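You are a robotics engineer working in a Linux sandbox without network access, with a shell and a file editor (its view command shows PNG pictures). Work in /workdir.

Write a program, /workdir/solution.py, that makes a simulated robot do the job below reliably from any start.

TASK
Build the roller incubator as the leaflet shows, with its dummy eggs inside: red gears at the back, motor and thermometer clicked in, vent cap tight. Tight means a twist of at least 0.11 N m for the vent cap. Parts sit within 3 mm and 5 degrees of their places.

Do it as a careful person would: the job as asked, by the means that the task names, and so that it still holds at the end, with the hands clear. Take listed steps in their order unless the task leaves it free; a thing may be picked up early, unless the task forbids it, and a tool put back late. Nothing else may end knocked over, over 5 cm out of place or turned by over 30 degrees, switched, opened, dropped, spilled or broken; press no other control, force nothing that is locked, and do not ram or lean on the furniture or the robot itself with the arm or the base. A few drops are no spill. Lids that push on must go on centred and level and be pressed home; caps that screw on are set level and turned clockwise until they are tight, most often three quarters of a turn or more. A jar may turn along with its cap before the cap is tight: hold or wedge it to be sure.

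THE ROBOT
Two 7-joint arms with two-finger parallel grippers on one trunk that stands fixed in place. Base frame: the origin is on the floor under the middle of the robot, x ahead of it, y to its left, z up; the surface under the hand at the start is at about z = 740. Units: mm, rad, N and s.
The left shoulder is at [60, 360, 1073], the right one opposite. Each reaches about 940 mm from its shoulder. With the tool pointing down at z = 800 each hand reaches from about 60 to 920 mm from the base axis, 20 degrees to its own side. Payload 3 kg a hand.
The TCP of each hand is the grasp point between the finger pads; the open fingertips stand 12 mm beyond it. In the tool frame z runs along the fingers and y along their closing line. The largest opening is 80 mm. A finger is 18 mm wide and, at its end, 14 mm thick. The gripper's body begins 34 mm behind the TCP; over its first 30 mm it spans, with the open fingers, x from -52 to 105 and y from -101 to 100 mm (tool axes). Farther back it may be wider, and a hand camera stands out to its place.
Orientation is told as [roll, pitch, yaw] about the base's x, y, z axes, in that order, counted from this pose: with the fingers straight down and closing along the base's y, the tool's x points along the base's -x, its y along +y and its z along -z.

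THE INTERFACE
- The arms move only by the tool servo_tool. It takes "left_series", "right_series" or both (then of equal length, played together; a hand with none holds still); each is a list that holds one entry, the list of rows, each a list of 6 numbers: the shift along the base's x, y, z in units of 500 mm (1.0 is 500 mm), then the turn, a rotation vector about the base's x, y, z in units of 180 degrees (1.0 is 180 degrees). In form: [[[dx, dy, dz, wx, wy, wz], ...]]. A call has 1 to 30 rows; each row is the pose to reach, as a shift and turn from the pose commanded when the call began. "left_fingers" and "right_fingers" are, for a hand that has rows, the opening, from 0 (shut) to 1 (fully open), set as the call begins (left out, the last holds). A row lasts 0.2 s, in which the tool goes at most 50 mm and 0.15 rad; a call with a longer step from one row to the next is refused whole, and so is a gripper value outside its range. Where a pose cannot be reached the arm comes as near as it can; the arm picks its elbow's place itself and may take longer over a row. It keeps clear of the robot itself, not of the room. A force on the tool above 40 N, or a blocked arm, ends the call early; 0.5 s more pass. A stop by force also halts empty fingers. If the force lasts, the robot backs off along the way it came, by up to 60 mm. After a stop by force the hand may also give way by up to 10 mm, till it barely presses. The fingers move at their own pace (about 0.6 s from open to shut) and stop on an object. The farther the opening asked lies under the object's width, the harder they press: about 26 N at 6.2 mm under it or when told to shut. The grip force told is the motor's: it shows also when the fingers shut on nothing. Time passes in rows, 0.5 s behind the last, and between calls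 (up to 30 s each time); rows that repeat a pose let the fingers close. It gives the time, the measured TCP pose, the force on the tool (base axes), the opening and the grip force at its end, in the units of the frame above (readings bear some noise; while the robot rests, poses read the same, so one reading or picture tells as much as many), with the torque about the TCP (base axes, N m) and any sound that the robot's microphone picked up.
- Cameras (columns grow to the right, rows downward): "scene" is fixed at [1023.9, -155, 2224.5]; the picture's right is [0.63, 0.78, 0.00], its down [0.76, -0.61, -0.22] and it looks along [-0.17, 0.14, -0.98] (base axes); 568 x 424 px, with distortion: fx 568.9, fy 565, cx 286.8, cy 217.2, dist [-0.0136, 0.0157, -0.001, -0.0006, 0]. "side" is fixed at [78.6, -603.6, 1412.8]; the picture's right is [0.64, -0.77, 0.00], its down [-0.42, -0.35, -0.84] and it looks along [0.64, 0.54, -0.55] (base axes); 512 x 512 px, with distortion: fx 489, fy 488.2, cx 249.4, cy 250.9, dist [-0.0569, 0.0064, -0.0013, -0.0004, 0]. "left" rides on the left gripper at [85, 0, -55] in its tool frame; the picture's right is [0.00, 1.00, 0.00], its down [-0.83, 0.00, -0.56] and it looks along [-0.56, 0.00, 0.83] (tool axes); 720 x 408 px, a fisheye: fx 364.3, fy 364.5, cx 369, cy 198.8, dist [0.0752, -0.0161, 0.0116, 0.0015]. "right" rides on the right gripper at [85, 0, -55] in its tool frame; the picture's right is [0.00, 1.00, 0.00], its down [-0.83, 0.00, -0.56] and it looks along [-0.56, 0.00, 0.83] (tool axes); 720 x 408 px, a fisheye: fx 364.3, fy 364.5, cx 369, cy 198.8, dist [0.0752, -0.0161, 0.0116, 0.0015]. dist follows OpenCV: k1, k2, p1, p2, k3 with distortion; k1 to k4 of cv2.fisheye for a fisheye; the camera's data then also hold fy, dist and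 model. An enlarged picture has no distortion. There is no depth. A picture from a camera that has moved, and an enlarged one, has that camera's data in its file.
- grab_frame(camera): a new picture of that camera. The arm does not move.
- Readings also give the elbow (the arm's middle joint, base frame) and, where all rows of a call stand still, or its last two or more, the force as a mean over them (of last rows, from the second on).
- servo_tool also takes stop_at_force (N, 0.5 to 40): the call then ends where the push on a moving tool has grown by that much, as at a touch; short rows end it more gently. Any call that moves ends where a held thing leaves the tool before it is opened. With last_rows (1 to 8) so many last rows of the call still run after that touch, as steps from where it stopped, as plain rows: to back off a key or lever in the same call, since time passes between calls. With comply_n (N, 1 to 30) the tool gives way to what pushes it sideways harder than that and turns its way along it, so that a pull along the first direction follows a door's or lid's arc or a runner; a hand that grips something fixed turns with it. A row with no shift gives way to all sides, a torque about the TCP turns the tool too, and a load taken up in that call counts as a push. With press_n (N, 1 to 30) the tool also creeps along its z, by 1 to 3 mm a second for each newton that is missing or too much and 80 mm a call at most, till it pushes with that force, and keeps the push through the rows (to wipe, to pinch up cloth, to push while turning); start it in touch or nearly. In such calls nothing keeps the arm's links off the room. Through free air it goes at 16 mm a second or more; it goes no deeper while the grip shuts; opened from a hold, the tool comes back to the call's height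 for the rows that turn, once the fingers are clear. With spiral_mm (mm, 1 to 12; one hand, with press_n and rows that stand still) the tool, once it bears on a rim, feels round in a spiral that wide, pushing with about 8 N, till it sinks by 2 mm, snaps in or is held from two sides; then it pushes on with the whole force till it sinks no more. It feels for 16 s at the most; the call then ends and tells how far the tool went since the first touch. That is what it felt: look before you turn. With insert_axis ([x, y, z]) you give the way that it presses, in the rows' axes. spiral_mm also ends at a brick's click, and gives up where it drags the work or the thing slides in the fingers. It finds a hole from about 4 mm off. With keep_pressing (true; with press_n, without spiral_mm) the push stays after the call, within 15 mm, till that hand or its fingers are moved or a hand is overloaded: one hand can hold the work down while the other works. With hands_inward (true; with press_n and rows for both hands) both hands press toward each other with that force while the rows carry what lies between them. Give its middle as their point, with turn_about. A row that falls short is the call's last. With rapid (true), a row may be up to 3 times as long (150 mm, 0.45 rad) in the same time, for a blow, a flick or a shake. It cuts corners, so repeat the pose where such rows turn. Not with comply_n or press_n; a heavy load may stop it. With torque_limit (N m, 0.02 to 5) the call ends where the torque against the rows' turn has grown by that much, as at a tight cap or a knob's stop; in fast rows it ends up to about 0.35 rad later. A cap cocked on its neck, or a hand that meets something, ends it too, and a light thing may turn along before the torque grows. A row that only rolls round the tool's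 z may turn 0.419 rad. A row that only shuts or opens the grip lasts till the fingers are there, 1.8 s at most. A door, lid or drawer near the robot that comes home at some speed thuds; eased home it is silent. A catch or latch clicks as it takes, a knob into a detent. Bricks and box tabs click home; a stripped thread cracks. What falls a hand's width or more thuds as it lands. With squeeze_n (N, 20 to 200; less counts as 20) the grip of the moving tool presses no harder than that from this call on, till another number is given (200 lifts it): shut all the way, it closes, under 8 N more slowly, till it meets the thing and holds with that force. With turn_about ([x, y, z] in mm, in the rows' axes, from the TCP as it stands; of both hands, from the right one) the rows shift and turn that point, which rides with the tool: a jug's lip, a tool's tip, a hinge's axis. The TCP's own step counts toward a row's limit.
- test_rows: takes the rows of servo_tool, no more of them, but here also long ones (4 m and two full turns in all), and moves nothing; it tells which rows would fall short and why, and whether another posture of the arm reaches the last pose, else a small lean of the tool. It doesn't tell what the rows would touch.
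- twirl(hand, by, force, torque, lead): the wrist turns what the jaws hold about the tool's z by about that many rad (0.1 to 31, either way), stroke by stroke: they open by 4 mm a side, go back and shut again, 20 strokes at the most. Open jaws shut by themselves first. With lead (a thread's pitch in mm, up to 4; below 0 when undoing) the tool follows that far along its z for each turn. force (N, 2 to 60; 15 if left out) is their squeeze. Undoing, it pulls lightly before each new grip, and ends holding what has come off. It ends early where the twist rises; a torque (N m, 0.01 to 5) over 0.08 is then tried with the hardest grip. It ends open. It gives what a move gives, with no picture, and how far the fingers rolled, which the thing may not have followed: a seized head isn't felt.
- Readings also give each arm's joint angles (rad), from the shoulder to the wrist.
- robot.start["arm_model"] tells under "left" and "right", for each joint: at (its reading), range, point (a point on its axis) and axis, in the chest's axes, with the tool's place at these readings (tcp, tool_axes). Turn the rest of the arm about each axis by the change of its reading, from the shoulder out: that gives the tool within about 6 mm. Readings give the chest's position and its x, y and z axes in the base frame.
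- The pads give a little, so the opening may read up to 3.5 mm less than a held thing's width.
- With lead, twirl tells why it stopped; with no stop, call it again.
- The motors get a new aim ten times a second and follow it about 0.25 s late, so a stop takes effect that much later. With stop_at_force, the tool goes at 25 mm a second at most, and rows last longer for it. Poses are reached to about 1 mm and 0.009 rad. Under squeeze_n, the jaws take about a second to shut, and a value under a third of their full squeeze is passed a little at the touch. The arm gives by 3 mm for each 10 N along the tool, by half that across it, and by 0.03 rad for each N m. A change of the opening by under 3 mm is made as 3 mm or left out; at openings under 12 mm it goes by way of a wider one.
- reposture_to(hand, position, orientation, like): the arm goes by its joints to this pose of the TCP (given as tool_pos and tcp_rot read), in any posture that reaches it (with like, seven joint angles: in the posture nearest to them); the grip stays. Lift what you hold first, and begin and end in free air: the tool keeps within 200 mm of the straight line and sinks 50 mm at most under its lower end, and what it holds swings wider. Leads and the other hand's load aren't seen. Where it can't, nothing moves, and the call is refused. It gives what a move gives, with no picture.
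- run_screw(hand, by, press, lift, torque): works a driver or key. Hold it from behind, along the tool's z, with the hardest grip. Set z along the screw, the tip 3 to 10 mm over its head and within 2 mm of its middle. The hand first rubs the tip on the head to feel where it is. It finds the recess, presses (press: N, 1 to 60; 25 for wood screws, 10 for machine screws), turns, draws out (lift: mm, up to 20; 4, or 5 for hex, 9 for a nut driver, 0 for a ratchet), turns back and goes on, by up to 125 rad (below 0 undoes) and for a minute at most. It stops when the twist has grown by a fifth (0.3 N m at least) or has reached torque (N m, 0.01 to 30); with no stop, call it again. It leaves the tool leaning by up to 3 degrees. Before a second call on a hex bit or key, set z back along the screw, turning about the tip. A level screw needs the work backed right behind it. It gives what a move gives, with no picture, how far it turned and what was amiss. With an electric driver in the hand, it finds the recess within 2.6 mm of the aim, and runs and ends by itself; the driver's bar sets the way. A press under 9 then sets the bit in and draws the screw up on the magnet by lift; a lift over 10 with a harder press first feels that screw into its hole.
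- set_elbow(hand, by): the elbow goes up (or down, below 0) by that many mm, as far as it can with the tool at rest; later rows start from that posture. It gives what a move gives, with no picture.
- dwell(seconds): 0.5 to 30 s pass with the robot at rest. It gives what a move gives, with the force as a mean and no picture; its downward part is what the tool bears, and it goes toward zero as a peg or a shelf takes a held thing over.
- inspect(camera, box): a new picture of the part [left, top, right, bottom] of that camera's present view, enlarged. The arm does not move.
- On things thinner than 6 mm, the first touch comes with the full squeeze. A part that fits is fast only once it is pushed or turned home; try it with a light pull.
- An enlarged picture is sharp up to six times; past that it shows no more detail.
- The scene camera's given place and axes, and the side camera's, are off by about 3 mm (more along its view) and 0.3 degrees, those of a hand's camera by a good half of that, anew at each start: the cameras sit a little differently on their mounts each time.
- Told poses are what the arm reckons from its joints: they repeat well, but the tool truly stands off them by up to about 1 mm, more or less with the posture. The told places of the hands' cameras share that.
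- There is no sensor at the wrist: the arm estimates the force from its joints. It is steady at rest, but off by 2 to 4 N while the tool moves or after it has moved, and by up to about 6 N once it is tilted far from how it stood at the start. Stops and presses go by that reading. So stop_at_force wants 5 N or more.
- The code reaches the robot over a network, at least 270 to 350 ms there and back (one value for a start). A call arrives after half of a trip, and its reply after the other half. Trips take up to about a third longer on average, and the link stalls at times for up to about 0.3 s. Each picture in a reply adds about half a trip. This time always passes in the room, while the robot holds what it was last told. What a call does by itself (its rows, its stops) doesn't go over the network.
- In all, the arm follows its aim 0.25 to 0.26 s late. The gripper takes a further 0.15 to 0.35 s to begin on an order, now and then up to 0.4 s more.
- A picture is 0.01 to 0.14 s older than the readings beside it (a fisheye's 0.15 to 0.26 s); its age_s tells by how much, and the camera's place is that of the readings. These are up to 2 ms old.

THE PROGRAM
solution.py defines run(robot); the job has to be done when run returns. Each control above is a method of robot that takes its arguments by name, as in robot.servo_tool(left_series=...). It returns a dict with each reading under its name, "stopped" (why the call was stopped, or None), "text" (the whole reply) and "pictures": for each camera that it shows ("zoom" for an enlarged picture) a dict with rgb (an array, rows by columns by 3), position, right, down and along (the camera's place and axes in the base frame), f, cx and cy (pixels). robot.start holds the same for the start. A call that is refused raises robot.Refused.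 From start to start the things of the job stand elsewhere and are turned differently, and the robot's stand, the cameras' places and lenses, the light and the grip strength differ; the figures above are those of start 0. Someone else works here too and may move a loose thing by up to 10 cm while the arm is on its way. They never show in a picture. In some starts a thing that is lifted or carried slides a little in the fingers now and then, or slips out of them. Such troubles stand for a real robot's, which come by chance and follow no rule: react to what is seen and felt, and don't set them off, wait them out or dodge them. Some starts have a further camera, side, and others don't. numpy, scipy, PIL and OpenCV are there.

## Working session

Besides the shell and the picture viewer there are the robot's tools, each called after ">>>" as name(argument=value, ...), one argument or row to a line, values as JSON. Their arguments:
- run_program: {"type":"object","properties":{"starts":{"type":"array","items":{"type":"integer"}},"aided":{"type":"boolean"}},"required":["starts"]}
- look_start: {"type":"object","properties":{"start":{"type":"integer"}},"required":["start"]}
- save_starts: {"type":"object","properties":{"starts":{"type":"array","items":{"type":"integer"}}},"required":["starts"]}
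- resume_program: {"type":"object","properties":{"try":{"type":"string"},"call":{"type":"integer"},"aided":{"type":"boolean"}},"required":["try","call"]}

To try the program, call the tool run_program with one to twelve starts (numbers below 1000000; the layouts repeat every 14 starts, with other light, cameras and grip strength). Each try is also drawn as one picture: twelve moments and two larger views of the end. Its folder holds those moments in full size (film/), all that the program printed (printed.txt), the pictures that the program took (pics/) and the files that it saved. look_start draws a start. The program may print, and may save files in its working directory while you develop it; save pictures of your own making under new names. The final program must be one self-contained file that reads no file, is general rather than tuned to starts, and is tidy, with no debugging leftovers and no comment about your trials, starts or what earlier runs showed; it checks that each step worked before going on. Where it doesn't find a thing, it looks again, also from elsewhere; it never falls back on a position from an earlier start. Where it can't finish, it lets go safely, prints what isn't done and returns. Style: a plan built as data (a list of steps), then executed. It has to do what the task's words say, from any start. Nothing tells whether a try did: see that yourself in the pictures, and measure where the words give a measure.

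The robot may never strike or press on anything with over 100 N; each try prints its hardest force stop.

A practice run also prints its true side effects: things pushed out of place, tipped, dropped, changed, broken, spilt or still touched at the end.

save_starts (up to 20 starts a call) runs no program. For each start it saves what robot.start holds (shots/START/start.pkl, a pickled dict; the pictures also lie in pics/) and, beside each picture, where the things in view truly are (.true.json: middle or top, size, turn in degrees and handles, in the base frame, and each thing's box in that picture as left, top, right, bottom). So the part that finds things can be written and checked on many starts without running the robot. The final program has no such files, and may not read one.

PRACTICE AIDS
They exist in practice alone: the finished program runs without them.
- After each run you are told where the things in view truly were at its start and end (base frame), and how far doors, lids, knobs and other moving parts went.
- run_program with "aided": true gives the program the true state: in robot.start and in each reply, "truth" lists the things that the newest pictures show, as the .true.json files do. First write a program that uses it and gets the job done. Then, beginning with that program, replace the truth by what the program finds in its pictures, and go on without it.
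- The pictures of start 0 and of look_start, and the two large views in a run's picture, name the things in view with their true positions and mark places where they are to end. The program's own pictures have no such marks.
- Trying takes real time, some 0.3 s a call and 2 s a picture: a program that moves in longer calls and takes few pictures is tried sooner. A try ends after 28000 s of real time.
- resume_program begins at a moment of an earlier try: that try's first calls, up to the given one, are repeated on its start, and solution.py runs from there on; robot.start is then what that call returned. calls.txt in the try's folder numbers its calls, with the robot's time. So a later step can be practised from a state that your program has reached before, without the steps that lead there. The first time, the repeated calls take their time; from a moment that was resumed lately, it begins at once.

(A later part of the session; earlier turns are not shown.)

```bash
cd /workdir; cat src/a_geom.py src/b_cam.py src/c_arm.py
```

```text
import itertools
import math
from collections import namedtuple

import cv2
import numpy as np
from scipy.spatial.transform import Rotation

X, Y, Z = np.eye(3)
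DEG = math.pi / 180


# ---------------------------------------------------------------- poses (4 x 4 matrices, mm)

def unit(v):
    return v / (np.linalg.norm(v, axis=-1, keepdims=True) + 1e-12)


def dot(a, b):
    return (a * b).sum(-1)


def pose(at=(0, 0, 0), turn=(0, 0, 0)):
    """The pose with this origin and this rotation vector or matrix."""
    T = np.eye(4)
    turn = np.asarray(turn, float)
    T[:3, :3] = turn if turn.ndim == 2 else cv2.Rodrigues(turn)[0]
    T[:3, 3] = at
    return T


def inv(T):
    return np.linalg.inv(T)


def apply(T, points):
    return np.asarray(points, float) @ T[:3, :3].T + T[:3, 3]


def shifted(T, by):
    return pose(by) @ T


def rotvec(R):
    return Rotation.from_matrix(R[:3, :3]).as_rotvec()


def turned(T, turn, about=None):
    """T turned about a point (its own origin by default) in the base's axes."""
    about = T[:3, 3] if about is None else np.asarray(about, float)
    return pose(about, turn) @ pose(-about) @ T


def gap(A, B):
    """Distance (mm) and angle (rad) between two poses."""
    return np.linalg.norm(A[:3, 3] - B[:3, 3]), np.linalg.norm(rotvec(A @ inv(B)))


def swing(a, b):
    """The shortest rotation vector that takes direction a to direction b."""
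    n = np.cross(a, b)
    return unit(n) * math.atan2(np.linalg.norm(n), a @ b)


# ---------------------------------------------------------------- solids and shapes

class Solid:
    """A box, a tube along its own z, or an ellipsoid; its creases may be rounded."""

    def __init__(self, kind, colour, frame, half, bore=0.0, rounding=0.0):
        self.kind, self.colour, self.bore, self.rounding = kind, colour, bore, rounding
        self.frame, self.back = frame, inv(frame)
        self.half = np.array(half, float)

    def distance(self, points):
        p, h = apply(self.back, points), self.half
        if self.kind == "ball":
            return (np.linalg.norm(p / h, axis=-1) - 1) * h.min()
        if self.kind == "box":
            q = np.abs(p) - h
        else:
            r = np.hypot(p[..., 0], p[..., 1])
            side = np.maximum(r - h[0], self.bore - r) if self.bore else r - h[0]
            q = np.stack([side, np.abs(p[..., 2]) - h[2]], -1)
        return np.linalg.norm(np.maximum(q, 0), axis=-1) + np.minimum(q.max(-1), 0)

    def cast(self, eye, rays):
        """Depth (inf for a miss) and surface normal for each ray."""
        o, d, h = apply(self.back, eye), rays @ self.frame[:3, :3] + 1e-12, self.half
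        lo, hi = (-np.sign(d) * h - o) / d, (np.sign(d) * h - o) / d

        def quadric(scale):
            a, b = dot(d * scale, d * scale), dot(o * scale, d * scale)
            disc = b * b - a * (dot(o * scale, o * scale) - 1)
            root = np.sqrt(np.maximum(disc, 0))
            return np.where(disc > 0, (-b - root) / a, np.inf), np.where(disc > 0, (root - b) / a, -np.inf)

        if self.kind == "box":
            near, far, normal = lo.max(1), hi.min(1), np.eye(3)[lo.argmax(1)]
        else:
            scale = 1 / h if self.kind == "ball" else np.array([1, 1, 0]) / h[0]
            near, far = quadric(scale)
            cap = (lo[:, 2] > near) & (self.kind == "tube")
            near, far = np.maximum(near, lo[:, 2]), np.minimum(far, hi[:, 2])
            if self.bore:
                a, b = quadric(np.array([1, 1, 0]) / self.bore)
                hollow = (a < near) & (near < b)
                near, cap = np.where(hollow, b, near), cap & ~hollow
            normal = np.where(cap[:, None], Z, unit((o + d * np.minimum(near, 1e4)[:, None]) * scale ** 2))
        return np.where((near < far) & (near > 0), near, np.inf), normal @ self.frame[:3, :3].T

    def edges(self, eye, step):
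        """Points and tangents along the creases and the outline as seen from the eye, and how the rounding shifts them."""
        o, h, out = apply(self.back, eye), self.half, []

        def line(mid, axis, half, faces=(0, 0)):
            n = max(1, round(2 * half / step))
            out.append(np.broadcast_arrays(mid + np.outer((np.arange(n) + 0.5) / n * 2 - 1, axis * half), axis, *faces))

        def ring(mid, u, v, faces=(0, 0)):
            n = max(8, round(2 * math.pi * np.linalg.norm(u) / step))
            t = np.arange(n)[:, None] * 2 * math.pi / n
            spokes = u * np.cos(t) + v * np.sin(t)
            out.append(np.broadcast_arrays(mid + spokes, unit(v * np.cos(t) - u * np.sin(t)), faces[0], unit(spokes) * faces[1]))

        if self.kind == "box":
            for axis, a, b in ((X, Y, Z), (Y, Z, X), (Z, X, Y)):
                for faces in ((a, b), (a, -b), (-a, b), (-a, -b)):
                    line(sum(faces) * h, axis, axis @ h, faces)
        elif self.kind == "tube":
            for r, outward in ((h[0], 1), (self.bore, -1))[:1 + (self.bore > 0)]:
                for end in (-Z, Z):
                    ring(end * h, X * r, Y * r, (end, outward))
            spread = math.acos(min(1, h[0] / (math.hypot(*o[:2]) + 1e-9)))
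            for a in math.atan2(o[1], o[0]) + np.array([-spread, spread]):
                line(np.array([math.cos(a), math.sin(a), 0]) * (h[0] + 0.01), Z, h[2])
        else:
            e = o / h
            u = unit(np.cross(e, [0.3, 0.5, 0.8])) * math.sqrt(max(1.002 - 1 / (e @ e), 0))
            ring(e / (e @ e) * h, u * h, np.cross(unit(e), u) * h)
        points, tangents, a, b = [np.vstack(column) for column in zip(*out)]
        view = np.stack([dot(o - points, b), dot(o - points, a)], 1)
        inward = self.rounding * (unit(np.where(view[:, :1] * view[:, 1:] > 0, 1, np.abs(view))) - 1)
        turn = self.frame[:3, :3].T
        return apply(self.frame, points), tangents @ turn, (a * inward[:, :1] + b * inward[:, 1:]) @ turn

    def skin(self, step):
        """Points spread over the outer surface."""
        h = self.half
        axes = [np.linspace(-1, 1, int(2 * v / step) + 2) for v in h]
        p = np.stack(np.meshgrid(*axes), -1).reshape(-1, 3)
        p = p[np.abs(p).max(1) > 0.999]
        if self.kind == "ball":
            p = unit(p)
        elif self.kind == "tube":
            p[:, :2] = unit(p[:, :2]) * np.abs(p[:, :2]).max(1, keepdims=True)
        return apply(self.frame, p * h)


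def span(value):
    """Middle and half length of (low, high), or of a length centred on zero."""
    return (0.0, value / 2) if np.isscalar(value) else ((value[0] + value[1]) / 2, abs(value[1] - value[0]) / 2)


def box(colour, x, y, z, rounding=0.0):
    mid, half = zip(span(x), span(y), span(z))
    return Solid("box", colour, pose(mid), half, 0.0, rounding)


def tube(colour, across, along, at=(0, 0, 0), bore=0.0, axis=Z, rounding=0.0):
    mid, half = span(along)
    frame = pose(at + axis * mid, swing(Z, axis))
    return Solid("tube", colour, frame, (across / 2, across / 2, half), bore / 2, rounding)


def fence(colour, x, y, z, wall):
    """Four walls round the inner rectangle x by y."""
    (mx, hx), (my, hy) = span(x), span(y)
    walls = []
    for s in (-1, 1):
        walls.append(box(colour, (mx + s * hx, mx + s * (hx + wall)), (my - hy - wall, my + hy + wall), z))
        walls.append(box(colour, (mx - hx, mx + hx), (my + s * hy, my + s * (hy + wall)), z))
    return walls


def cast(bodies, eye, rays):
    """Depth, normal and colour name of what each ray meets first; bodies are (solids, pose)."""
    depth, normal = np.full(len(rays), np.inf), np.zeros((len(rays), 3))
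    colour = np.full(len(rays), "", dtype="U8")
    for solids, T in bodies:
        o, d = apply(inv(T), eye), rays @ T[:3, :3]
        for solid in solids:
            to = solid.frame[:3, 3] - o
            near = np.flatnonzero(to @ to - (d @ to) ** 2 < solid.half @ solid.half)
            if len(near):
                t, n = solid.cast(o, d[near])
                first = t < depth[near]
                hit = near[first]
                depth[hit], normal[hit], colour[hit] = t[first], n[first] @ T[:3, :3].T, solid.colour
    mirrors_table = rays[:, 2] - 2 * dot(rays, normal) * normal[:, 2] < 0.3
    colour[mirrors_table & (colour == "steel")] = "mirror"
    return depth, normal, colour


# ---------------------------------------------------------------- pictures

# Colours against the table top: log(red / green) and log(blue / green) with their spreads, and the
# range of log(brightness).
COLOURS = {
    "table": (0.0, 0.15, 0.0, 0.11, -1.4, 0.3), "clear": (0.17, 0.1, 0.0, 0.08, -0.4, 0.45),
    "white": (0.3, 0.11, -0.05, 0.18, 0.1, 9), "grey": (0.26, 0.1, 0.035, 0.07, -0.9, 0.1),
    "black": (0.26, 0.13, 0.0, 0.14, -9, -0.15), "steel": (0.3, 0.13, 0.0, 0.1, -0.3, 9),
    "egg": (0.18, 0.14, -0.03, 0.07, 0.15, 9), "blue": (-0.15, 0.22, 0.28, 0.13, -9, 9),
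    "green": (-0.25, 0.25, -0.34, 0.15, -9, 9), "red": (1.0, 0.35, -0.08, 0.2, -9, 9),
    "yellow": (0.45, 0.25, -0.8, 0.4, -9, 9), "brass": (0.6, 0.35, -0.9, 0.6, -9, 9)}


def likeness(colour, tint, shade=0.0):
    """How much these tints look like the colour, from 0 to 1; it may be darker by `shade`."""
    red, red_spread, blue, blue_spread, dark, bright = COLOURS[colour]
    off = ((tint[..., 0] - red) / red_spread) ** 2 + ((tint[..., 1] - blue) / blue_spread) ** 2
    off += (np.maximum(np.maximum(dark - shade - tint[..., 2], tint[..., 2] - bright), 0) / 0.12) ** 2
    return 1 / (1 + (off / 2) ** 2)


class Picture:
    """One picture with its camera's model; T is the camera's pose (x right, y down, z along)."""

    def __init__(self, data, hides=()):
        self.rgb = np.ascontiguousarray(data["rgb"])
        u, _, v = np.linalg.svd(np.array([data["right"], data["down"], data["along"]], float).T)
        self.T = self.told = pose(data["position"], u @ v)
        self.focal = np.array([data["f"], data.get("fy", data["f"])], float)
        self.centre = np.array([data["cx"], data["cy"]], float)
        self.model, self.dist = data.get("model"), np.array(data.get("dist", [0.0] * 5), float)
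        self.smooth = cv2.GaussianBlur(self.rgb.astype(np.float32), (0, 0), 1.0)
        self.hides, self.clear = list(hides), 1 - self.covered(hides)
        log = np.log(cv2.GaussianBlur(self.rgb.astype(np.float32), (0, 0), 0.6) + 8)
        tint = np.stack([log[..., 0] - log[..., 1], log[..., 2] - log[..., 1], log[..., 1]], -1)
        teal = (tint[..., 0] < -0.17) & (np.abs(tint[..., 1]) < 0.14) & (tint[..., 2] > 4.1)
        self.tint = tint - (np.median(tint[teal], 0) if teal.mean() > 0.04 else np.float32([-0.31, 0.0, 4.9]))

    @property
    def eye(self):
        return self.T[:3, 3]

    def project(self, points, T=None):
        q = apply(inv(self.T if T is None else T), points)
        p, k = q[..., :2] / np.maximum(q[..., 2:], 1e-3), self.dist
        r2 = dot(p, p)[..., None]
        if self.model == "fisheye":
            t = np.arctan(np.sqrt(r2) + 1e-9)
            p = p / (np.sqrt(r2) + 1e-9) * t * np.polyval([*k[3::-1], 1], t * t)
        elif self.model:
            r2 = np.minimum(r2, 1.5)
            p = p * (np.polyval([k[4], k[1], k[0], 1], r2) + 2 * (p @ k[[3, 2]])[..., None]) + r2 * k[[3, 2]]
        return p * self.focal + self.centre

    def covered(self, bodies):
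        """A mask of the pixels in which these bodies lie."""
        mask = np.zeros(self.rgb.shape[:2], np.uint8)
        for solids, T in bodies:
            for solid in solids:
                points = apply(T, solid.skin(6 + solid.half.max() / 6))
                ahead = points[unit(points - self.eye) @ self.T[:3, 2] > 0.2]
                if len(ahead) and solid.colour != "clear":
                    cv2.fillConvexPoly(mask, cv2.convexHull(np.clip(self.project(ahead), -2000, 2000).astype(np.int32)), 1)
        return mask

    def inside(self, uv, margin=2):
        return ((uv > margin) & (uv < np.array(self.rgb.shape[1::-1]) - 1 - margin)).all(-1)

    def sample(self, uv, image=None):
        flat = uv.reshape(-1, uv.shape[-2], 2).astype(np.float32)
        got = cv2.remap(self.smooth if image is None else image, flat, None, cv2.INTER_LINEAR,
                        borderMode=cv2.BORDER_REPLICATE)
        return got.reshape(*uv.shape[:-1], -1)

    def shows(self, uv):
        """Which of these pixels lie in the picture and clear of the fingers."""
        return self.inside(uv) & (self.sample(uv, self.clear)[..., 0] > 0)


Outline = namedtuple("Outline", "points tangents sides")


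def outline(picture, solids, T, step, others=()):
    """The edges of a shape that this picture should show, in the shape's own frame."""
    eye, bodies = picture.eye, [(solids, T), *others, *picture.hides]
    found = [s.edges(apply(inv(T), eye), step) for s in solids if s.colour not in ("clear", "hidden")]
    points, tangents, shifts = [np.vstack(column) for column in zip(*found)]
    world = apply(T, points)
    keep = picture.inside(picture.project(world), 6)
    keep[keep] = cast(bodies, eye, unit(world[keep] - eye))[0] > np.linalg.norm(world[keep] - eye, axis=1) - 0.3
    points, tangents, world = (points + shifts)[keep], tangents[keep], world[keep]
    across = np.cross(unit(world - eye), tangents @ T[:3, :3].T)
    (d1, n1, c1), (d2, n2, c2) = [cast(bodies, eye, unit(world + unit(across) * s - eye)) for s in (-0.4, 0.4)]
    step_in_depth = np.abs(np.minimum(d1, 1e5) - np.minimum(d2, 1e5)) > 4
    real = ((c1 != c2) | (np.abs(dot(n1, n2)) < 0.8) | step_in_depth) & (np.linalg.norm(across, axis=1) > 0.3)
    real &= (c1 != "hidden") & (c2 != "hidden")
    return Outline(points[real], tangents[real], np.stack([c1, c2], 1)[real])


def edge_normals(picture, edges, T, camera=None):
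    """Pixels of the edge points, and image normals that point from their first side to their second."""
    uv = picture.project(apply(T, edges.points), camera)
    along = unit(picture.project(apply(T, edges.points + edges.tangents * 0.1), camera) - uv)
    return uv, np.stack([-along[:, 1], along[:, 0]], 1)


def edge_response(picture, uv, normal, reach):
    """Offsets along the normals, and how strong an edge peaks at each of them."""
    offsets = np.arange(-reach - 2, reach + 3, dtype=float)
    line = uv[:, None] + normal[:, None] * offsets[:, None]
    side = normal[:, None, ::-1] * [1, -1]
    profile = sum(picture.sample(line + side * k) for k in (-3, -1.5, 0, 1.5, 3)) / 5
    g = np.linalg.norm(profile[:, 2:] - profile[:, :-2], axis=-1) / (profile[:, 1:-1].mean(-1) + 50)
    a, b, c = g[:, :-2], g[:, 1:-1], g[:, 2:]
    peak = (b > a) & (b >= c)
    fine = np.where(peak, 0.5 * (a - c) / np.minimum(a - 2 * b + c, -1e-9), 0)
    return offsets[2:-2] + fine, peak * b ** 2 / (b ** 2 + 0.12 ** 2)


def fit_edges(pictures, solids, model, sigma, widths, step=3.0, others=()):
    """Fit parameters x, so that the shape's edges fall on the pictures' edges.

    model(x, picture) gives the poses of the shape and of the camera; sigma is the prior spread of x,
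    widths the search widths (mm), from coarse to fine. Returns x and the share of edges that match.
    """
    x, sigma, share = np.zeros(len(sigma)), np.array(sigma, float), 0.0
    for width in widths:
        rows = []
        for picture in pictures:
            T, picture.T = model(x, picture)
            edges = outline(picture, solids, T, step, others)
            if len(edges.points) < 5:
                continue
            uv, normal = edge_normals(picture, edges, T)
            scale = picture.focal[0] / np.linalg.norm(apply(T, edges.points) - picture.eye, axis=1)
            spread = np.maximum(width * scale, 0.8)[:, None]
            offsets, strength = edge_response(picture, uv, normal, int(min(3 * spread.max(), 70)) + 1)
            slopes = []
            for nudge in np.diag(sigma) * 0.01:
                moved, camera = model(x + nudge, picture)
                slopes.append(dot(picture.project(apply(moved, edges.points), camera) - uv, normal) * 100)
            rows.append((np.array(slopes).T, offsets, strength, spread))
        move = np.zeros(len(x))
        for _ in range(8):
            lhs, rhs, matched = np.eye(len(x)), -x / sigma, [[0.0]]
            for slopes, offsets, strength, spread in rows:
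                w = strength * np.exp(-0.5 * ((offsets - (slopes @ move)[:, None]) / spread) ** 2)
                total = w.sum(1)
                weight = total / (total + 0.15) / spread[:, 0] ** 2
                lhs += slopes.T @ (slopes * weight[:, None])
                rhs += slopes.T @ (weight * dot(w, offsets) / (total + 1e-9))
                matched.append(total / (total + 0.15))
            move, share = np.linalg.solve(lhs, rhs), float(np.concatenate(matched).mean())
        x = x + move * sigma
    return x, share


# ---------------------------------------------------------------- the arms

DOWN = np.diag([-1.0, 1.0, -1.0])
UPPER_ARM, FOREARM, CRANK, WRIST_OFFSET, HAND_LENGTH = 316.0, 384.0, 82.5, 88.0, 207.0
LONGEST_STRETCH = 712.0
CAMERA_AT, CAMERA_ALONG = np.array([85.0, 0.0, -55.0]), unit(np.array([-0.56, 0.0, 0.83]))
OPEN = 80.0
HAND = np.vstack([s.skin(12) for s in (
    box("white", 42, 202, (-50, -34)), box("white", 60, 202, (-100, -50)), box("black", (-52, -27), 34, (-84, -44)),
    box("white", (30, 87), 26, (-95, -70)), Solid("box", "black", pose((91.5, 0, -64.5), Y * -34 * DEG), (13, 13, 12)),
    tube("white", 88, (-140, -105)))])


class Trouble(Exception):
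    """Something did not go as planned."""


def tool_pose(at, yaw=0.0, pitch=0.0):
    """The tool pointing down, pitched about its closing line (below 0: away from the camera), then yawed."""
    return pose(at, Z * yaw) @ pose(turn=Y * pitch) @ pose(turn=DOWN)


def angle(a, b, about):
    return np.arctan2(dot(np.cross(a, b), about), dot(a, b))


class Arm:
    def __init__(self, robot, readings, name):
        self.robot, self.readings, self.name = robot, readings, name
        model = readings["arm_model"][name]
        self.shoulder = np.add(model["point"][0], readings["chest position"])
        self.side, self.sense = np.sign(model["point"][0][1]), np.sign(model["axis"][0][2])
        self.limits = np.array(model["range"], float)
        self.mount, self.clicks = np.zeros(6), 0

    def reading(self, what):
        return np.array(self.readings[f"{self.name}_{what}"], float)

    @property
    def T(self):
        return pose(self.reading("tool_pos"), Rotation.from_euler("xyz", self.reading("tcp_rot")).as_matrix() @ DOWN)

    @property
    def width(self):
        return float(self.reading("width"))

    def call(self, control, **arguments):
        reply = getattr(self.robot, control)(**arguments)
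        self.readings.update(reply)
        self.clicks += any(sound in reply["text"] for sound in ("snap", "click"))
        return reply

    def postures(self, poses):
        """For each tool pose: a cost (inf if out of reach), the elbow-up joint angles, the elbow and the wrist."""
        x, y, z, at = [poses[:, None, :3, i] for i in range(4)]
        q7 = self.limits[6].mean() + np.linspace(-math.pi, math.pi, 30, endpoint=False)
        u = y * np.sin(self.sense * q7)[:, None] - x * np.cos(q7)[:, None]
        wrist = at - HAND_LENGTH * z - WRIST_OFFSET * u
        v, d = unit(wrist - self.shoulder), np.linalg.norm(wrist - self.shoulder, axis=-1)
        a, b = math.hypot(UPPER_ARM, CRANK), math.hypot(FOREARM, CRANK)
        bend_a, bend_b = math.atan2(CRANK, UPPER_ARM), math.atan2(CRANK, FOREARM)
        q4 = np.arccos(np.clip((d * d - a * a - b * b) / (2 * a * b), -1, 1)) + bend_a + bend_b
        rise = np.arccos(np.clip((d * d + b * b - a * a) / (2 * d * b), -1, 1)) + bend_b
        cosine = np.cos(rise) / (np.hypot(dot(v, z), dot(v, u)) + 1e-9)
        q6 = np.arctan2(dot(v, u), dot(v, z)) - np.arccos(np.clip(cosine, -1, 1))
        fore = z * np.cos(q6)[..., None] + u * np.sin(q6)[..., None]
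        hinge = unit(np.cross(v, fore))
        crank = np.cross(fore, hinge)
        elbow = wrist - FOREARM * fore - CRANK * crank
        upper = fore * np.cos(q4)[..., None] + crank * np.sin(q4)[..., None]
        ahead = np.where(upper[..., 0] < 0, -1, 1)
        q1 = np.arctan2(upper[..., 1] * ahead, upper[..., 0] * ahead)
        q2 = np.arccos(np.clip(upper[..., 2], -1, 1)) * ahead
        q3 = angle(np.stack([-np.sin(q1), np.cos(q1), 0 * q1], -1), hinge, upper)
        q5 = angle(hinge, np.cross(u, z), fore)
        q = np.stack([self.sense * q1, q2, self.sense * q3, q4, self.sense * q5, q6, q7 + 0 * q1], -1)
        swivel = np.abs(angle(unit(np.cross(Z, v)), hinge, v))
        awkward = swivel + 0.2 * np.abs(q5) + 100 * ((np.abs(cosine) > 1) | (d > LONGEST_STRETCH))
        best = np.arange(len(poses)), awkward.argmin(1)
        room = np.minimum(q[best] - self.limits[:, 0], self.limits[:, 1] - q[best]).min(1)
        cost = np.maximum(d[best] - 680, 0) / 30 + 2 * np.maximum(0.7 - room, 0)
        return np.where((awkward[best] < 1.3) & (room > 0.2), cost, np.inf), q[best], elbow[best], wrist[best]

    def reaches(self, T):
        return bool(np.isfinite(self.postures(T[None])[0][0]))

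    def lean_and_yaw(self, T):
        """The tool's lean as a rotation vector, and its yaw counted so as to stay within the last joint's range."""
        lean = swing(-Z, T[:3, 2])
        upright = pose(turn=-lean)[:3, :3] @ T[:3, :3] @ DOWN
        out = T[:3, 3] - HAND_LENGTH * T[:3, 2] - self.shoulder
        middle = math.atan2(out[1], out[0]) - self.sense * self.limits[6].mean()
        return lean, middle + math.remainder(math.atan2(upright[1, 0], upright[0, 0]) - middle, 2 * math.pi)

    def between(self, A, B, pace=45.0):
        """The poses of the rows that lead from A to B."""
        (lean_a, yaw_a), (lean_b, yaw_b) = self.lean_and_yaw(A), self.lean_and_yaw(B)
        if gap(A, B)[1] < 0.3:
            yaw_b = yaw_a + math.remainder(yaw_b - yaw_a, 2 * math.pi)
        way, turn = B[:3, 3] - A[:3, 3], math.hypot(np.linalg.norm(lean_b - lean_a), 1.2 * (yaw_b - yaw_a))
        n = int(max(np.linalg.norm(way) / pace, turn / 0.12)) + 1
        return [pose(A[:3, 3] + way * f, lean_a + (lean_b - lean_a) * f) @ tool_pose((0, 0, 0), yaw_a + (yaw_b - yaw_a) * f)
                for f in np.arange(1, n + 1) / n]

    def series(self, poses):
        now = self.T
        rows = [[*(T[:3, 3] - now[:3, 3]) / 500, *rotvec(T @ inv(now)) / math.pi] for T in poses]
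        return {f"{self.name}_series": [np.round(rows, 6).tolist()]}

    def play(self, poses, opening=None, **options):
        if opening is not None:
            options[f"{self.name}_fingers"] = float(np.clip(opening / OPEN, 0, 1))
        return self.call("servo_tool", **self.series(poses), **options)

    def move(self, *targets, pace=45.0, opening=None, **options):
        """Go in straight lines through the targets; returns the last reply."""
        corners = [self.T, *targets]
        poses = [T for A, B in zip(corners, targets) for T in [*self.between(A, B, pace), B, B]][:-2]
        while True:
            rows, poses = poses[:22], poses[22:]
            reply = self.play(rows + rows[-1:], opening, **options)
            if not poses or reply["stopped"] or gap(self.T, rows[-1])[0] > 4 or gap(self.T, rows[-1])[1] > 0.025:
                return reply

    def go(self, *targets, **options):
        """Move through free air and make sure of arriving, by another posture if need be."""
        target = targets[-1]
        reply = self.move(*targets, **options)
        if reply["stopped"]:
            raise Trouble(f"the {self.name} arm was stopped: {reply['stopped']}")
        if not self.at(target) and gap(self.T, target)[0] < 15:
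            self.move(target)
        if not self.at(target):
            self.reposture(pose(np.maximum(target[:3, 3], [0, -1e3, self.T[2, 3]]), target[:3, :3]))
            self.move(target)
        if not self.at(target):
            raise Trouble(f"the {self.name} arm falls short")

    def at(self, T):
        far, turn = gap(self.T, T)
        return far < 4 and turn < 2 * DEG

    def reposture(self, T):
        try:
            self.call("reposture_to", hand=self.name, position=T[:3, 3].tolist(),
                      orientation=Rotation.from_matrix(T[:3, :3] @ DOWN).as_euler("xyz").tolist(),
                      like=self.postures(T[None])[1][0].tolist())
        except self.robot.Refused as refusal:
            raise Trouble(f"the {self.name} arm can't change its posture: {refusal}")

    def feel(self, force, spiral):
        """Feel round for an opening below, in a spiral this wide, and push down into it with this force."""
        self.play([self.T] * 3, press_n=force, spiral_mm=spiral, insert_axis=[0, 0, -1])

    def fingers(self, opening):
        """Set the opening; returns the width that the fingers come to."""
        self.play([self.T], opening)
        return self.width

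    def camera(self, picture, mount):
        """Where the camera of a picture truly stands, given the error of its mount."""
        at = picture.tool @ pose(CAMERA_AT)
        return at @ pose(mount[:3], mount[3:]) @ inv(at) @ picture.told
```

```bash
cd /workdir; cat src/d_parts.py src/e_see.py
```

```text
# ---------------------------------------------------------------- the kit

TABLE = 740.0
HALF_TURN = [np.eye(4), pose(turn=Z * math.pi)]
ANY_TURN = [pose(turn=Z * a * DEG) for a in range(0, 360, 15)]
ROLLS = [pose(turn=X * a * DEG) for a in (0, 10, -10, 20, -20)]
SLOTS = (-40.0, 4.0, 48.0, 92.0)

Grip = namedtuple("Grip", "T width cost")


class Kind:
    """A sort of thing: its shape, the ways it rests on the table, the turns that leave it alike, where it
    can be gripped, how far each finger may open beside a grip, and the seats that it offers to other things."""

    def __init__(self, name, solids, rests=(), turns=HALF_TURN, grips=(), play=10, seats=()):
        self.name, self.solids, self.rests, self.turns, self.play, self.seats = name, solids, rests, turns, play, seats
        self.grips = [grip for grip in grips if min(s.distance(apply(grip.T, HAND)).min() for s in solids) > 4]

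    def sweep(self, rest):
        """Through how many degrees it turns on the table, resting like this, till it looks the same again."""
        return 360 // sum(abs(apply(rest @ turn @ inv(rest), Z)[2] - 1) < 1e-6 for turn in self.turns)


def lying(height, turn=(0, 0, 0), middle=0.0):
    """A way to rest on the table: turned like this, with the point `middle` of its z axis at this height."""
    return pose(Z * height, turn) @ pose(-Z * middle)


def grips(width, points, leans, closing=Y, up=Z, cost=0.0):
    """Grips at these points of a part, coming from `up` leaned about the closing line, the camera on either side."""
    found = []
    for point in points:
        for lean in leans:
            z = apply(pose(turn=closing * lean * DEG), -up)
            for y in (closing, -closing):
                found.append(Grip(pose(point, np.array([np.cross(y, z), y, z]).T), width, cost))
    return found


def grips_over(floor, width, leans, closing, up=Z, cost=0.0):
    """Grips with the lowest corners of the fingertips level with the point `floor`, and the TCP over it."""
    return [grip for lean in leans for grip in grips(
        width, [floor + up * (12 * math.cos(lean * DEG) + 9 * abs(math.sin(lean * DEG)))], [lean], closing, up, cost)]


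def block_grips(width, middle, closing, up, half_up, half_side, leans):
    """Grips round a block, each aimed at its middle and just inside its faces."""
    found = []
    for lean in leans:
        out = apply(pose(turn=closing * lean * DEG), up)
        face = min(half_up / (abs(math.cos(lean * DEG)) + 1e-9), half_side / (abs(math.sin(lean * DEG)) + 1e-9))
        found += grips(width, [middle + out * (face - 7.5)], [lean], closing, up)
    return found


def base_solids():
    solids = [box("yellow", 190, 270, (0, 40)), *fence("yellow", 172, 252, (40, 49.5), 6),
              *fence("white", (-36.6, 20.6), (-29.6, 81.6), (40, 46), 4.4),
              *fence("white", (22.65, 67.35), (-109.35, -74.65), (40, 51.5), 4.5),
              tube("white", 48.2, (40, 50), (-45, -92, 0), bore=41.5),
              tube("brass", 7, (-75, 103), (56, 0, 57.5), axis=Y), box("white", (49, 63), (103, 109), (40, 67))]
    ends = [-58, *np.add.outer(SLOTS, [-4.65, 4.65]).ravel(), 110]
    for s in (-1, 1):
        x = (63 * s, 73 * s)
        solids += [box("white", x, (-58, 110), (40, 74)), box("white", 22, (135 * s, 157 * s), (0, 3))]
        solids += [box("white", x, ends[i:i + 2], (74, 85)) for i in range(0, 10, 2)]
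        solids += [tube("steel", 6, (85, 94), (68 * s, y, 0)) for y in (-18, 70)]
    return solids


def rack_solids():
    ends = [-90, *np.add.outer([-66, -22, 22, 66], [-4.65, 4.65]).ravel(), 90]
    solids = [box("white", 146, 179, (0, 6))]
    for x in ((-73, -63), (63, 73)):
        solids += [box("white", x, 180, (6, 20))] + [box("white", x, ends[i:i + 2], (20, 26)) for i in range(0, 10, 2)]
    return solids


LEANS = (0, 10, -10, 20, -20, 30, -30, 40, -40)
TIPPING = (0, 10, 20, 30, 35, 40, 50, 55, 60, 70, 80, 90, 100, 110, 120, 130)

POT = Kind("wick pot", [tube("blue", 38, (0, 34), rounding=1.2), tube("white", 16, (34, 46))],
           [np.eye(4), lying(19, X * 90 * DEG, 17)], ANY_TURN,
           block_grips(38, Z * 17, Y, Z, 19, 19, (*TIPPING, 45)))
PAN = Kind("water pan", [box("blue", 56, 110, (0, 2.7)), *fence("blue", 51, 105, (2.7, 9), 2.5), box("blue", 6, 43, (2.7, 21))],
           [np.eye(4)], HALF_TURN,
           grips_over(Z * 11.5, 6, (0, 10, 20, 30, 40), X) + grips_over(Z * 11.5, 43, (0, 10, 20, 30), Y, cost=1), play=5)
MOTOR = Kind("turning motor", [box("black", 44, 34, (0, 42), 2.3), tube("steel", 25, (42, 48), rounding=0.5)],
             [lying(17, X * 90 * DEG, 21), np.eye(4), lying(22, Y * 90 * DEG, 21), lying(48, X * math.pi)], HALF_TURN,
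             block_grips(44, Z * 21, X, Z, 21, 17, TIPPING) + block_grips(34, Z * 21, Y, Z, 21, 22, TIPPING)
             + block_grips(48, Z * 23, Z, Y, 14, 14, LEANS))
ROLLER = Kind("egg roller", [tube(colour, across, along, axis=X) for colour, across, along in (
    ("grey", 24, 112), ("white", 29, (-59, -56)), ("white", 29, (-5.5, -2.5)), ("red", 29.5, (51, 59)),
    ("white", 12, 124), ("steel", 8, 146))], [lying(14.7)], ROLLS,
    [grip for x in (11, -19, 32, -36, -44) for z in (-1, 2.5) for grip in grips(24, [(x, 0, z)], LEANS, cost=abs(x) / 60 + z / 5)])
BAR = Kind("keeper bar", [box("green", 13, 160, 12), *[tube("hole", 7.3, 12.04, (0, y, 0)) for y in (-44, 44)]],
           [lying(6), lying(80, X * 90 * DEG), lying(6.5, Y * 90 * DEG)], [pose(turn=axis * math.pi) for axis in (0 * X, Z, X, Y)],
           [grip for width, closing, up in ((13, X, Z), (12, Z, X)) for y in (0, 44, 72) for z in (1.5, 4.2)
            for grip in grips_over(Y * y + up * (z - 6), width, LEANS, closing, up, y / 60 + z / 3)])
EGG = Kind("dummy egg", [Solid("ball", "egg", np.eye(4), (24, 19, 19))], [lying(19)], HALF_TURN,
           [grip for width, turn in ((38, 0), (40.7, 30), (40.7, -30), (45.7, 60), (45.7, -60), (48, 90))
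            for z, leans in ((4.5, (0, 5)), (6.3, (10, 20, 30, 40)))
            for grip in grips(width, [Z * z], leans, apply(pose(turn=Z * turn * DEG), Y), cost=abs(turn) / 20)])
COVER = Kind("incubator cover", [box("clear", 170, 250, (0, 90)), box("black", 70, 16, (90, 114), 3.7),
                                 tube("white", 23, (90, 100), (0, 92, 0), bore=14),
                                 tube("black", 18, (90, 98), (0, -92, 0), bore=6)], [np.eye(4)], [np.eye(4)],
             grips(16, [Z * 107], LEANS) + grips(16, [(x, 0, 107) for x in (-15, 15)], LEANS, cost=1.5)
             + grips(70, [Z * 107], LEANS, X, cost=1.5))
THERMOMETER = Kind("stem thermometer", [tube("steel", 32, (0, 13), rounding=1), tube("steel", 5, (-28, 0))],
                   [lying(13, X * math.pi), lying(16, X * 93 * DEG, 6.5)], ANY_TURN,
                   grips(32, [Z * 10], (0, 10, 20, 30)) + grips(32, [(4, 0, 9)], (40, 50, 55, 60)) + grips(32, [(4, 0, 6.5)], (70, 90, 110))
                   + grips(5, [(3, 0, -18)], (120, 125, 150)))
CAP = Kind("vent cap", [tube("red", 32.5, (0, 15), rounding=1.5)], [np.eye(4)], ANY_TURN,
           grips(32.5, [Z * 14.5], (0,)) + grips(32.5, [Z * 17], (15, 30, 40, 45)))
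BASE = Kind("base", base_solids(), [np.eye(4)], [np.eye(4)])
RACK = Kind("roller rack", rack_solids(), [np.eye(4)], seats=[(ROLLER, pose((0, y, 24))) for y in (-66, -22, 22, 66)])
CRADLE = Kind("egg cradle", [box("white", 60, 180, (0, 6)),
                             *[w for y in (-60, 0, 60) for w in fence("white", 36, (y - 14.5, y + 14.5), (6, 12), 3)]],
              [np.eye(4)], seats=[(EGG, pose((0, y, 25.5))) for y in (-60, 0, 60)])
STAND = Kind("thermometer stand", [tube("white", 48, (0, 5.5)), tube("white", 20, (5.5, 32), bore=7)], [np.eye(4)], ANY_TURN)
KIT = [COVER, RACK, CRADLE, PAN, POT, CAP, BAR, BAR, MOTOR, STAND, THERMOMETER]


# ---------------------------------------------------------------- finding things in pictures

ON_TABLE = (8, 8, 0.02, 1e-4, 1e-4, 0.15)
SEATED = (1, 1, 0.02, 1e-4, 1e-4, 0.02)
ANYHOW = (4, 4, 3, 0.1, 0.1, 0.15)
CELL = 2.0

Sighting = namedtuple("Sighting", "score T")


def finger_shadow(width):
    """What a hand hides from its own camera."""
    solids = [box("hidden", 40, 200, (-60, -33))]
    for s in (-1, 1):
        solids += [box("hidden", 21, (s * (width / 2 - 0.5), s * (width / 2 + 16)), (-8, 13.5)),
                   box("hidden", 23, (s * (width / 2 + 5), s * (width / 2 + 22)), (-16, -6)),
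                   box("hidden", 24, (s * (width / 2 + 10), s * (width / 2 + 29)), (-36, -14))]
    return solids


def skin(kind, step):
    return np.vstack([s.skin(step + s.half.max() / 12) for s in kind.solids])


def middle(kind, T):
    return apply(T, kind.solids[0].frame[:3, 3])


def grid(low, high, cell, z=0.0):
    x, y = np.meshgrid(np.arange(low[0], high[0], cell), np.arange(low[1], high[1], cell), indexing="ij")
    return np.stack([x, y, np.full(x.shape, float(z))], -1)


def top_view(solids, T, points):
    """Height (-inf beside it) and colour of a shape, seen from above at these points."""
    eye = T[:3, 3] * [1, 1, 0] + Z * 1e5
    rays = unit(points.reshape(-1, 3) * [1, 1, 0] - eye)
    depth, _, colour = cast([(solids, T)], eye, rays)
    return (eye[2] + depth * rays[:, 2]).reshape(points.shape[:-1]), colour.reshape(points.shape[:-1])


def template(kind, rest):
    """Sample points of a resting shape as (colour, weight, points); the last entry is the ring round it."""
    corners = apply(rest, skin(kind, 10))
    points = grid(corners.min(0) - 9, corners.max(0) + 9, 1.0)
    points[..., 2], colours = top_view(kind.solids, rest, points)

    def some(mask, count):
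        found = points[mask]
        return found[np.random.default_rng(0).permutation(len(found))[:count]]

    samples = []
    for colour in sorted(set(colours.ravel()) & set(COLOURS), key=lambda c: -np.sum(colours == c)):
        patch = (colours == colour).astype(np.uint8)
        rim = cv2.erode(patch, np.ones((3, 3), np.uint8)) > cv2.erode(patch, np.ones((17, 17), np.uint8))
        if rim.sum() > 10:
            samples.append((colour, math.sqrt(min(patch.sum(), 600)), some(rim, 12 if patch.sum() < 600 else 36)))
    outside = cv2.distanceTransform((colours == "").astype(np.uint8), cv2.DIST_L2, 3)
    points[..., 2] = np.median(samples[0][2][:, 2])
    return samples + [("round " + samples[0][0], 25.0, some((outside > 3) & (outside < 7), 36))]


class Overhead:
    """The colours of a stretch of the table at any height, each spot from the picture that sees it best."""

    def __init__(self, pictures, low, high, known):
        self.floor, self.tints, self.layers = grid(low, high, CELL, TABLE), {}, {}
        self.images = [(p, np.dstack([p.tint, cv2.dilate(p.covered(known), np.ones((3, 3)))])) for p in pictures]

    def tint(self, z):
        """For each spot: its tint, and whether a known thing accounts for it."""
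        if z not in self.tints:
            points = self.floor + Z * z
            tint, nearest = np.full((*points.shape[:2], 4), np.nan, np.float32), np.full(points.shape[:2], np.inf)
            for picture, image in self.images:
                far = np.linalg.norm((points - picture.eye) * [1, 1, 0.5], axis=-1)
                uv = picture.project(points)
                better = (far < nearest) & picture.shows(uv)
                tint[better], nearest[better] = picture.sample(uv, image)[better], far[better]
            self.tints[z] = tint
        return self.tints[z]

    def layer(self, colour, z):
        z = 6 * round(z / 6)
        if (colour, z) not in self.layers:
            tint = self.tint(z)
            like = likeness(colour.split()[-1], tint) * (1 - 0.7 * tint[..., 3])
            if colour.startswith("round"):
                like = (1 - like) * (0.6 + 0.4 * likeness("table", tint))
                like = np.fmax(like, 0.8 * self.layer(colour, 0)) if z > 0 else like
            self.layers[colour, z] = np.nan_to_num(like, nan=0.4)
        return self.layers[colour, z]

    def candidates(self, kind, rest):
        """Rough poses at which the colours suit a shape that rests like this."""
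        samples = template(kind, rest)
        radius = max(np.hypot(*points[:, :2].T).max() for _, _, points in samples)
        pad, (nx, ny) = int(radius / CELL) + 2, self.floor.shape[:2]
        layers = {(colour, z): np.pad(self.layer(colour, z), pad, constant_values=0.4)
                  for colour, _, points in samples for z in np.unique(6 * np.round(points[:, 2] / 6))}
        sweep, found = kind.sweep(rest) * DEG, []
        for yaw in np.arange(0, sweep, sweep if sweep < 1 else np.clip(5 / radius, 4 * DEG, 10 * DEG)):
            score = 0
            for colour, weight, points in samples:
                cells = np.round(apply(pose(turn=Z * yaw), points) / CELL).astype(int) + pad
                total = sum(layers[colour, 6 * round(z / 6)][i:i + nx, j:j + ny] for (i, j, _), z in zip(cells, points[:, 2]))
                score = score + np.log(total / len(points) + 0.1) * np.float32(weight / sum(s[1] for s in samples))
            peaks = (score > math.log(0.55)) & (score == cv2.dilate(score, np.ones((15, 15), np.uint8)))
            found += [Sighting(math.exp(score[i, j]), pose(self.floor[i, j], Z * yaw) @ rest) for i, j in np.argwhere(peaks)[:200]]
        return found


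def difference(kind, A, B):
    """Distance and angle between two poses of a shape, its symmetries aside."""
    far = np.linalg.norm(middle(kind, A) - middle(kind, B))
    if kind.turns is ANY_TURN or kind in (EGG, ROLLER):
        axis = Z if kind.turns is ANY_TURN else X
        return far, min(np.linalg.norm(swing((A @ turn)[:3, :3] @ axis + 1e-6, B[:3, :3] @ axis)) for turn in kind.turns[:2])
    return far, min(gap(A @ turn, B)[1] for turn in kind.turns)


def same_side_up(kind, A, B):
    return max((A @ turn)[2, :3] @ B[2, :3] for turn in kind.turns) > 0.8


def distinct(kind, found, count, allowed=lambda T: True):
    """The best few sightings that differ from one another."""
    kept = []
    for sighting in sorted(found, key=lambda s: -s.score):
        if all(np.any(np.greater(difference(kind, sighting.T, s.T), (12, 0.6))) for s in kept) and allowed(sighting.T):
            kept.append(sighting)
        if len(kept) == count:
            break
    return kept


def overlaps(kind, T, others):
    """Whether a shape at T would stick in one of the others."""
    points = apply(T, kind.solids[0].skin(12)) * 0.8 + middle(kind, T) * 0.2
    return any(solid.distance(apply(inv(at), points)).min() < -2 for solids, at in others
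               if np.linalg.norm(at[:3, 3] - T[:3, 3]) < 300 for solid in solids if solid.colour != "clear")


def refine(pictures, kind, T, spread, others, coarse=3.0):
    """The pose near T that suits the pictures' edges best; it may shift and turn by about `spread`."""
    centre = middle(kind, T)

    def moved(x):
        return shifted(turned(T, x[3:], centre), x[:3])

    widths = np.geomspace(coarse, 0.35, 3 + int(coarse))
    step = 1.5 + kind.solids[0].half.max() / 40
    x, share = fit_edges(pictures, kind.solids, lambda x, p: (moved(x), p.T), spread, widths, step, others)
    return Sighting(math.sqrt(share * agreement(pictures, kind, moved(x), others)), moved(x))


def sight(pictures, kind, T, spread, others, coarse=3.0):
    """Refine a pose and settle what the outline leaves open: a roller's red end, a round thing's roll, a bar's holes."""
    score, T = max((refine(pictures, kind, T @ turn, spread, others, coarse) for turn in HALF_TURN[:1 + (kind is ROLLER)]),
                   key=lambda s: s.score)
    if kind in (EGG, ROLLER):
        T = T @ pose(turn=X * math.atan2(-T[2, 1], T[2, 2]))
    if kind is BAR and abs(T[2, 1]) < 0.5:
        top, marks = max((Z, -Z, X, -X), key=lambda face: T[2, :3] @ face), []
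        for picture, hole in itertools.product(pictures, (-44, 44)):
            points = apply(T, top * 6 + np.outer(hole + np.array([-9, 0, 9]), Y))
            uv, rays = picture.project(points), points - picture.eye
            if picture.shows(uv).all() and np.all(cast(others, picture.eye, unit(rays))[0] > np.linalg.norm(rays, axis=1) - 3):
                tint = picture.sample(uv, picture.tint)
                marks.append(np.linalg.norm(tint[::2] - tint[1], axis=1).min())
        if marks and (max(marks) > 0.25) != bool(top[2]):
            T = T @ pose(turn=Y * 90 * DEG)
    return Sighting(score, T)


def agreement(pictures, kind, T, others=()):
    """How well the pictures show the colours of a shape at T, from 0 to 1."""
    points, seen, fits = apply(T, skin(kind, 2)), 0.0, {}
    for picture in pictures:
        rays, uv = unit(points - picture.eye), picture.project(points)
        depth, normal, colours = cast([(kind.solids, T)], picture.eye, rays)
        facing = depth > np.linalg.norm(points - picture.eye, axis=1) - 1
        shown = facing & picture.shows(uv) & (cast(others, picture.eye, rays)[0] > depth - 1)
        seen = max(seen, shown.sum() / max(facing.sum(), 1))
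        for colour in sorted(set(colours[shown]) & set(COLOURS)):
            mine = shown & (colours == colour)
            tint = picture.sample(uv[mine], picture.tint)
            like = likeness(colour, tint, 0.9 * (np.linalg.norm(points[mine] - picture.tool[:3, 3], axis=1) < 60))
            if colour in ("black", "clear"):
                mirroring = (np.abs(normal[mine, 2]) < 0.7) & (tint[:, 2] < (-0.5 if colour == "black" else 1))
                like = np.maximum(like, likeness("table", tint) * mirroring)
            fits.setdefault(colour, []).extend(like)
    if not fits:
        return 0.0
    means, weights = zip(*[(np.mean(like) * 0.9 + 0.1, math.sqrt(min(len(like), 80))) for like in fits.values()])
    return min(1, seen / 0.35) * math.exp(np.average(np.log(means), weights=weights))


def best_views(pictures, kind, T, count=3):
    """The nearest few pictures that show a shape at T."""
    points = apply(T, skin(kind, 12))
    return sorted(pictures, key=lambda p: np.linalg.norm(p.eye - T[:3, 3]) / (p.shows(p.project(points)).mean() + 0.01))[:count]


def variants(kind, T):
    """The ways in which a thing could rest with its middle where it is at T, a quarter turn apart."""
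    heading = max(T[:3, :3].T, key=lambda axis: np.hypot(*axis[:2]))
    turns = [pose(turn=Z * (math.atan2(heading[1], heading[0]) + k * math.pi / 2)) for k in range(4)]
    poses = [pose(Z * TABLE) @ turn @ rest for rest in kind.rests for turn in turns]
    return [shifted(at, (middle(kind, T) - middle(kind, at)) * [1, 1, 0]) for at in poses]


def sightings(pictures, kind, low, high, others=(), allowed=lambda T: True, count=8):
    """Where a shape may rest on a stretch of the table, the likeliest first."""
    def refined(poses):
        return [sight(best_views(pictures, kind, T), kind, T, ON_TABLE, others) for T in poses]

    view = Overhead(pictures, low, high, others)
    rough = [s for rest in kind.rests for s in view.candidates(kind, rest)]
    rough = distinct(kind, rough, count, lambda T: allowed(T) and not overlaps(kind, T, others))
    found = distinct(kind, refined(T for _, T in rough), count)
    if found and len(kind.rests) > 1:
        found += refined(T for _, T in distinct(kind, [Sighting(0, T) for T in variants(kind, found[0].T)], 12))
    found, best = distinct(kind, found, count), 0.3
    while found and best + 0.02 < found[0].score < 0.7:
        best, T = found[0]
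        nudges = [pose(turn=Z * 0.15), pose(turn=-Z * 0.15), *[pose(way * 9) for way in (0 * X, X, -X, Y, -Y)]]
        about = pose(middle(kind, T))
        found = distinct(kind, found + refined(about @ nudge @ turn @ inv(about) @ T for nudge in nudges for turn in HALF_TURN), count)
    return found


def sightings_askew(pictures, kind, low, high, others, highest):
    """Where a shape may lie on other things, or lean on them, up to this far over the table."""
    view, found = Overhead(pictures, low, high, ()), []
    rough = [s for rest in kind.rests for up in np.arange(0, highest + 6, 12) for s in view.candidates(kind, shifted(rest, Z * up))]
    reach = kind.solids[0].half.max()
    for _, T in distinct(kind, rough, 10, lambda T: not overlaps(kind, T, others)):
        across = np.cross(Z, (T @ kind.solids[0].frame)[:3, kind.solids[0].half.argmax()])
        tilts = [across * a * DEG for a in (0, 8, -8, 17, -17)] if reach > 40 else [0.35 * way for way in (0 * X, X, -X, Y, -Y)]
        found += [sight(pictures, kind, turned(T, tilt, middle(kind, T)), ANYHOW, others, coarse=4) for tilt in tilts]
    flips = [T @ pose(middle(kind, np.eye(4)), axis * math.pi) @ pose(-middle(kind, np.eye(4)))
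             for _, T in distinct(kind, found, 2) for axis in (0 * X, X, Y, Z)]
    found += [sight(pictures, kind, T, ANYHOW, others) for T in flips]
    return distinct(kind, found, 4, lambda T: not overlaps(kind, T, others))


def odd_spots(pictures, low, high, others):
    """Points of the table at which something shows that none of the others accounts for, the plainest first."""
    view = Overhead(pictures, low, high, [([Solid(s.kind, "hidden", s.frame, s.half) for s in solids], T) for solids, T in others])
    tint = view.tint(6)
    odd = cv2.GaussianBlur(np.nan_to_num((1 - likeness("table", tint)) * (1 - tint[..., 3])), (0, 0), 4)
    peaks = (odd > 0.12) & (odd == cv2.dilate(odd, np.ones((25, 25))))
    return view.floor[peaks][np.argsort(-odd[peaks])]


def loaded(kind):
    """A holder with its seats taken, whichever way round."""
    load = [Solid(s.kind, s.colour, seat @ s.frame, s.half) for part, seat in kind.seats for s in part.solids[:1]]
    load += [Solid(s.kind, "hidden", seat @ turn @ s.frame, s.half + 1)
             for part, seat in kind.seats for s in part.solids[1:] for turn in HALF_TURN]
    return Kind(kind.name, kind.solids + load, kind.rests, kind.turns) if load else kind


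def calibrate(arms, pictures, base):
    """Fit the base's pose together with how each hand's camera sits on its mount."""
    def model(x, picture):
        k = 3 + 6 * arms.index(picture.arm)
        return base @ pose((x[0], x[1], 0), Z * x[2]), picture.arm.camera(picture, x[k:k + 6])

    spread = [5, 5, 0.05] + [0.4, 0.4, 0.4, 0.0008, 0.0008, 0.0008] * 2
    x, share = fit_edges(pictures, BASE.solids, model, spread, (4, 3, 2, 1.4, 1, 0.7, 0.5, 0.4), 5.0)
    arms[0].mount, arms[1].mount = x[3:9], x[9:]
    for picture in pictures:
        picture.T = model(x, picture)[1]
    return Sighting(share, model(x, pictures[0])[0])


class Hold:
    """How a thing sits in the fingers (T, in the tool's frame), and its edges as the hand's camera saw them then."""

    def __init__(self, picture, kind, T, others):
        self.T = self.first = T
        self.tips = 0.25 if kind in (ROLLER, BAR) else 0.0
        self.down, world = picture.tool[2, :3] * [-1, 0, -1], picture.tool @ T
        edges = outline(picture, kind.solids, world, 1.5, others)
        self.points = apply(T, edges.points)
        if len(self.points):
            uv, normals = edge_normals(picture, edges, world)
            offsets, strength = edge_response(picture, uv, normals, 7)
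            scale = picture.focal[0] / np.linalg.norm(self.points - CAMERA_AT, axis=1)
            strength = strength * np.exp(-0.5 * (offsets / scale[:, None]) ** 2)
            real, offset = strength.max(1) > 0.3, np.take_along_axis(offsets, strength.argmax(1)[:, None], 1)
            self.points, self.normals, self.shifts = self.points[real], normals[real], (normals * offset)[real]

    def follow(self, picture):
        """Find from a later picture how far the thing has slid down the pads and, if it is long, tipped between them."""
        if len(self.points) < 20:
            return
        down = picture.tool[2, :3] * [-1, 0, -1]
        ways = unit(np.array([down] if down @ self.down > 0.95 else [down, down + self.down, self.down]))
        pivot, slides = Z * 5, np.arange(-2, 41) / 3
        step = min(0.5 / np.linalg.norm((self.points - pivot)[:, ::2], axis=1).max(), DEG)
        found = []
        for way in ways:
            for turn in np.arange(-round(self.tips / step), round(self.tips / step) + 1) * step:
                turning = turned(np.eye(4), Y * turn, pivot)
                uv = picture.project(apply(picture.tool, apply(turning, self.points) + np.outer(slides, way)[:, None])) + self.shifts
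                a, b = picture.sample(uv + self.normals), picture.sample(uv - self.normals)
                contrast = np.linalg.norm(a - b, axis=-1) / ((a + b).mean(-1) / 2 + 50)
                match = np.where(picture.shows(uv), contrast ** 2 / (contrast ** 2 + 0.12 ** 2), 0.3).mean(1)
                match -= 0.06 * np.minimum(np.abs(slides), 1) + 0.06 * min(abs(turn) / DEG / 1.5, 1) + 0.15 * abs(turn)
                found.append(Sighting(match.max(), shifted(turning, way * slides[match.argmax()])))
        best = max(found, key=lambda s: s.score)
        note("  in hand", len(self.points), round(best.score, 2), apply(best.T, pivot) - pivot, round(rotvec(best.T)[1] / DEG, 1))
        self.T = best.T @ self.first
```

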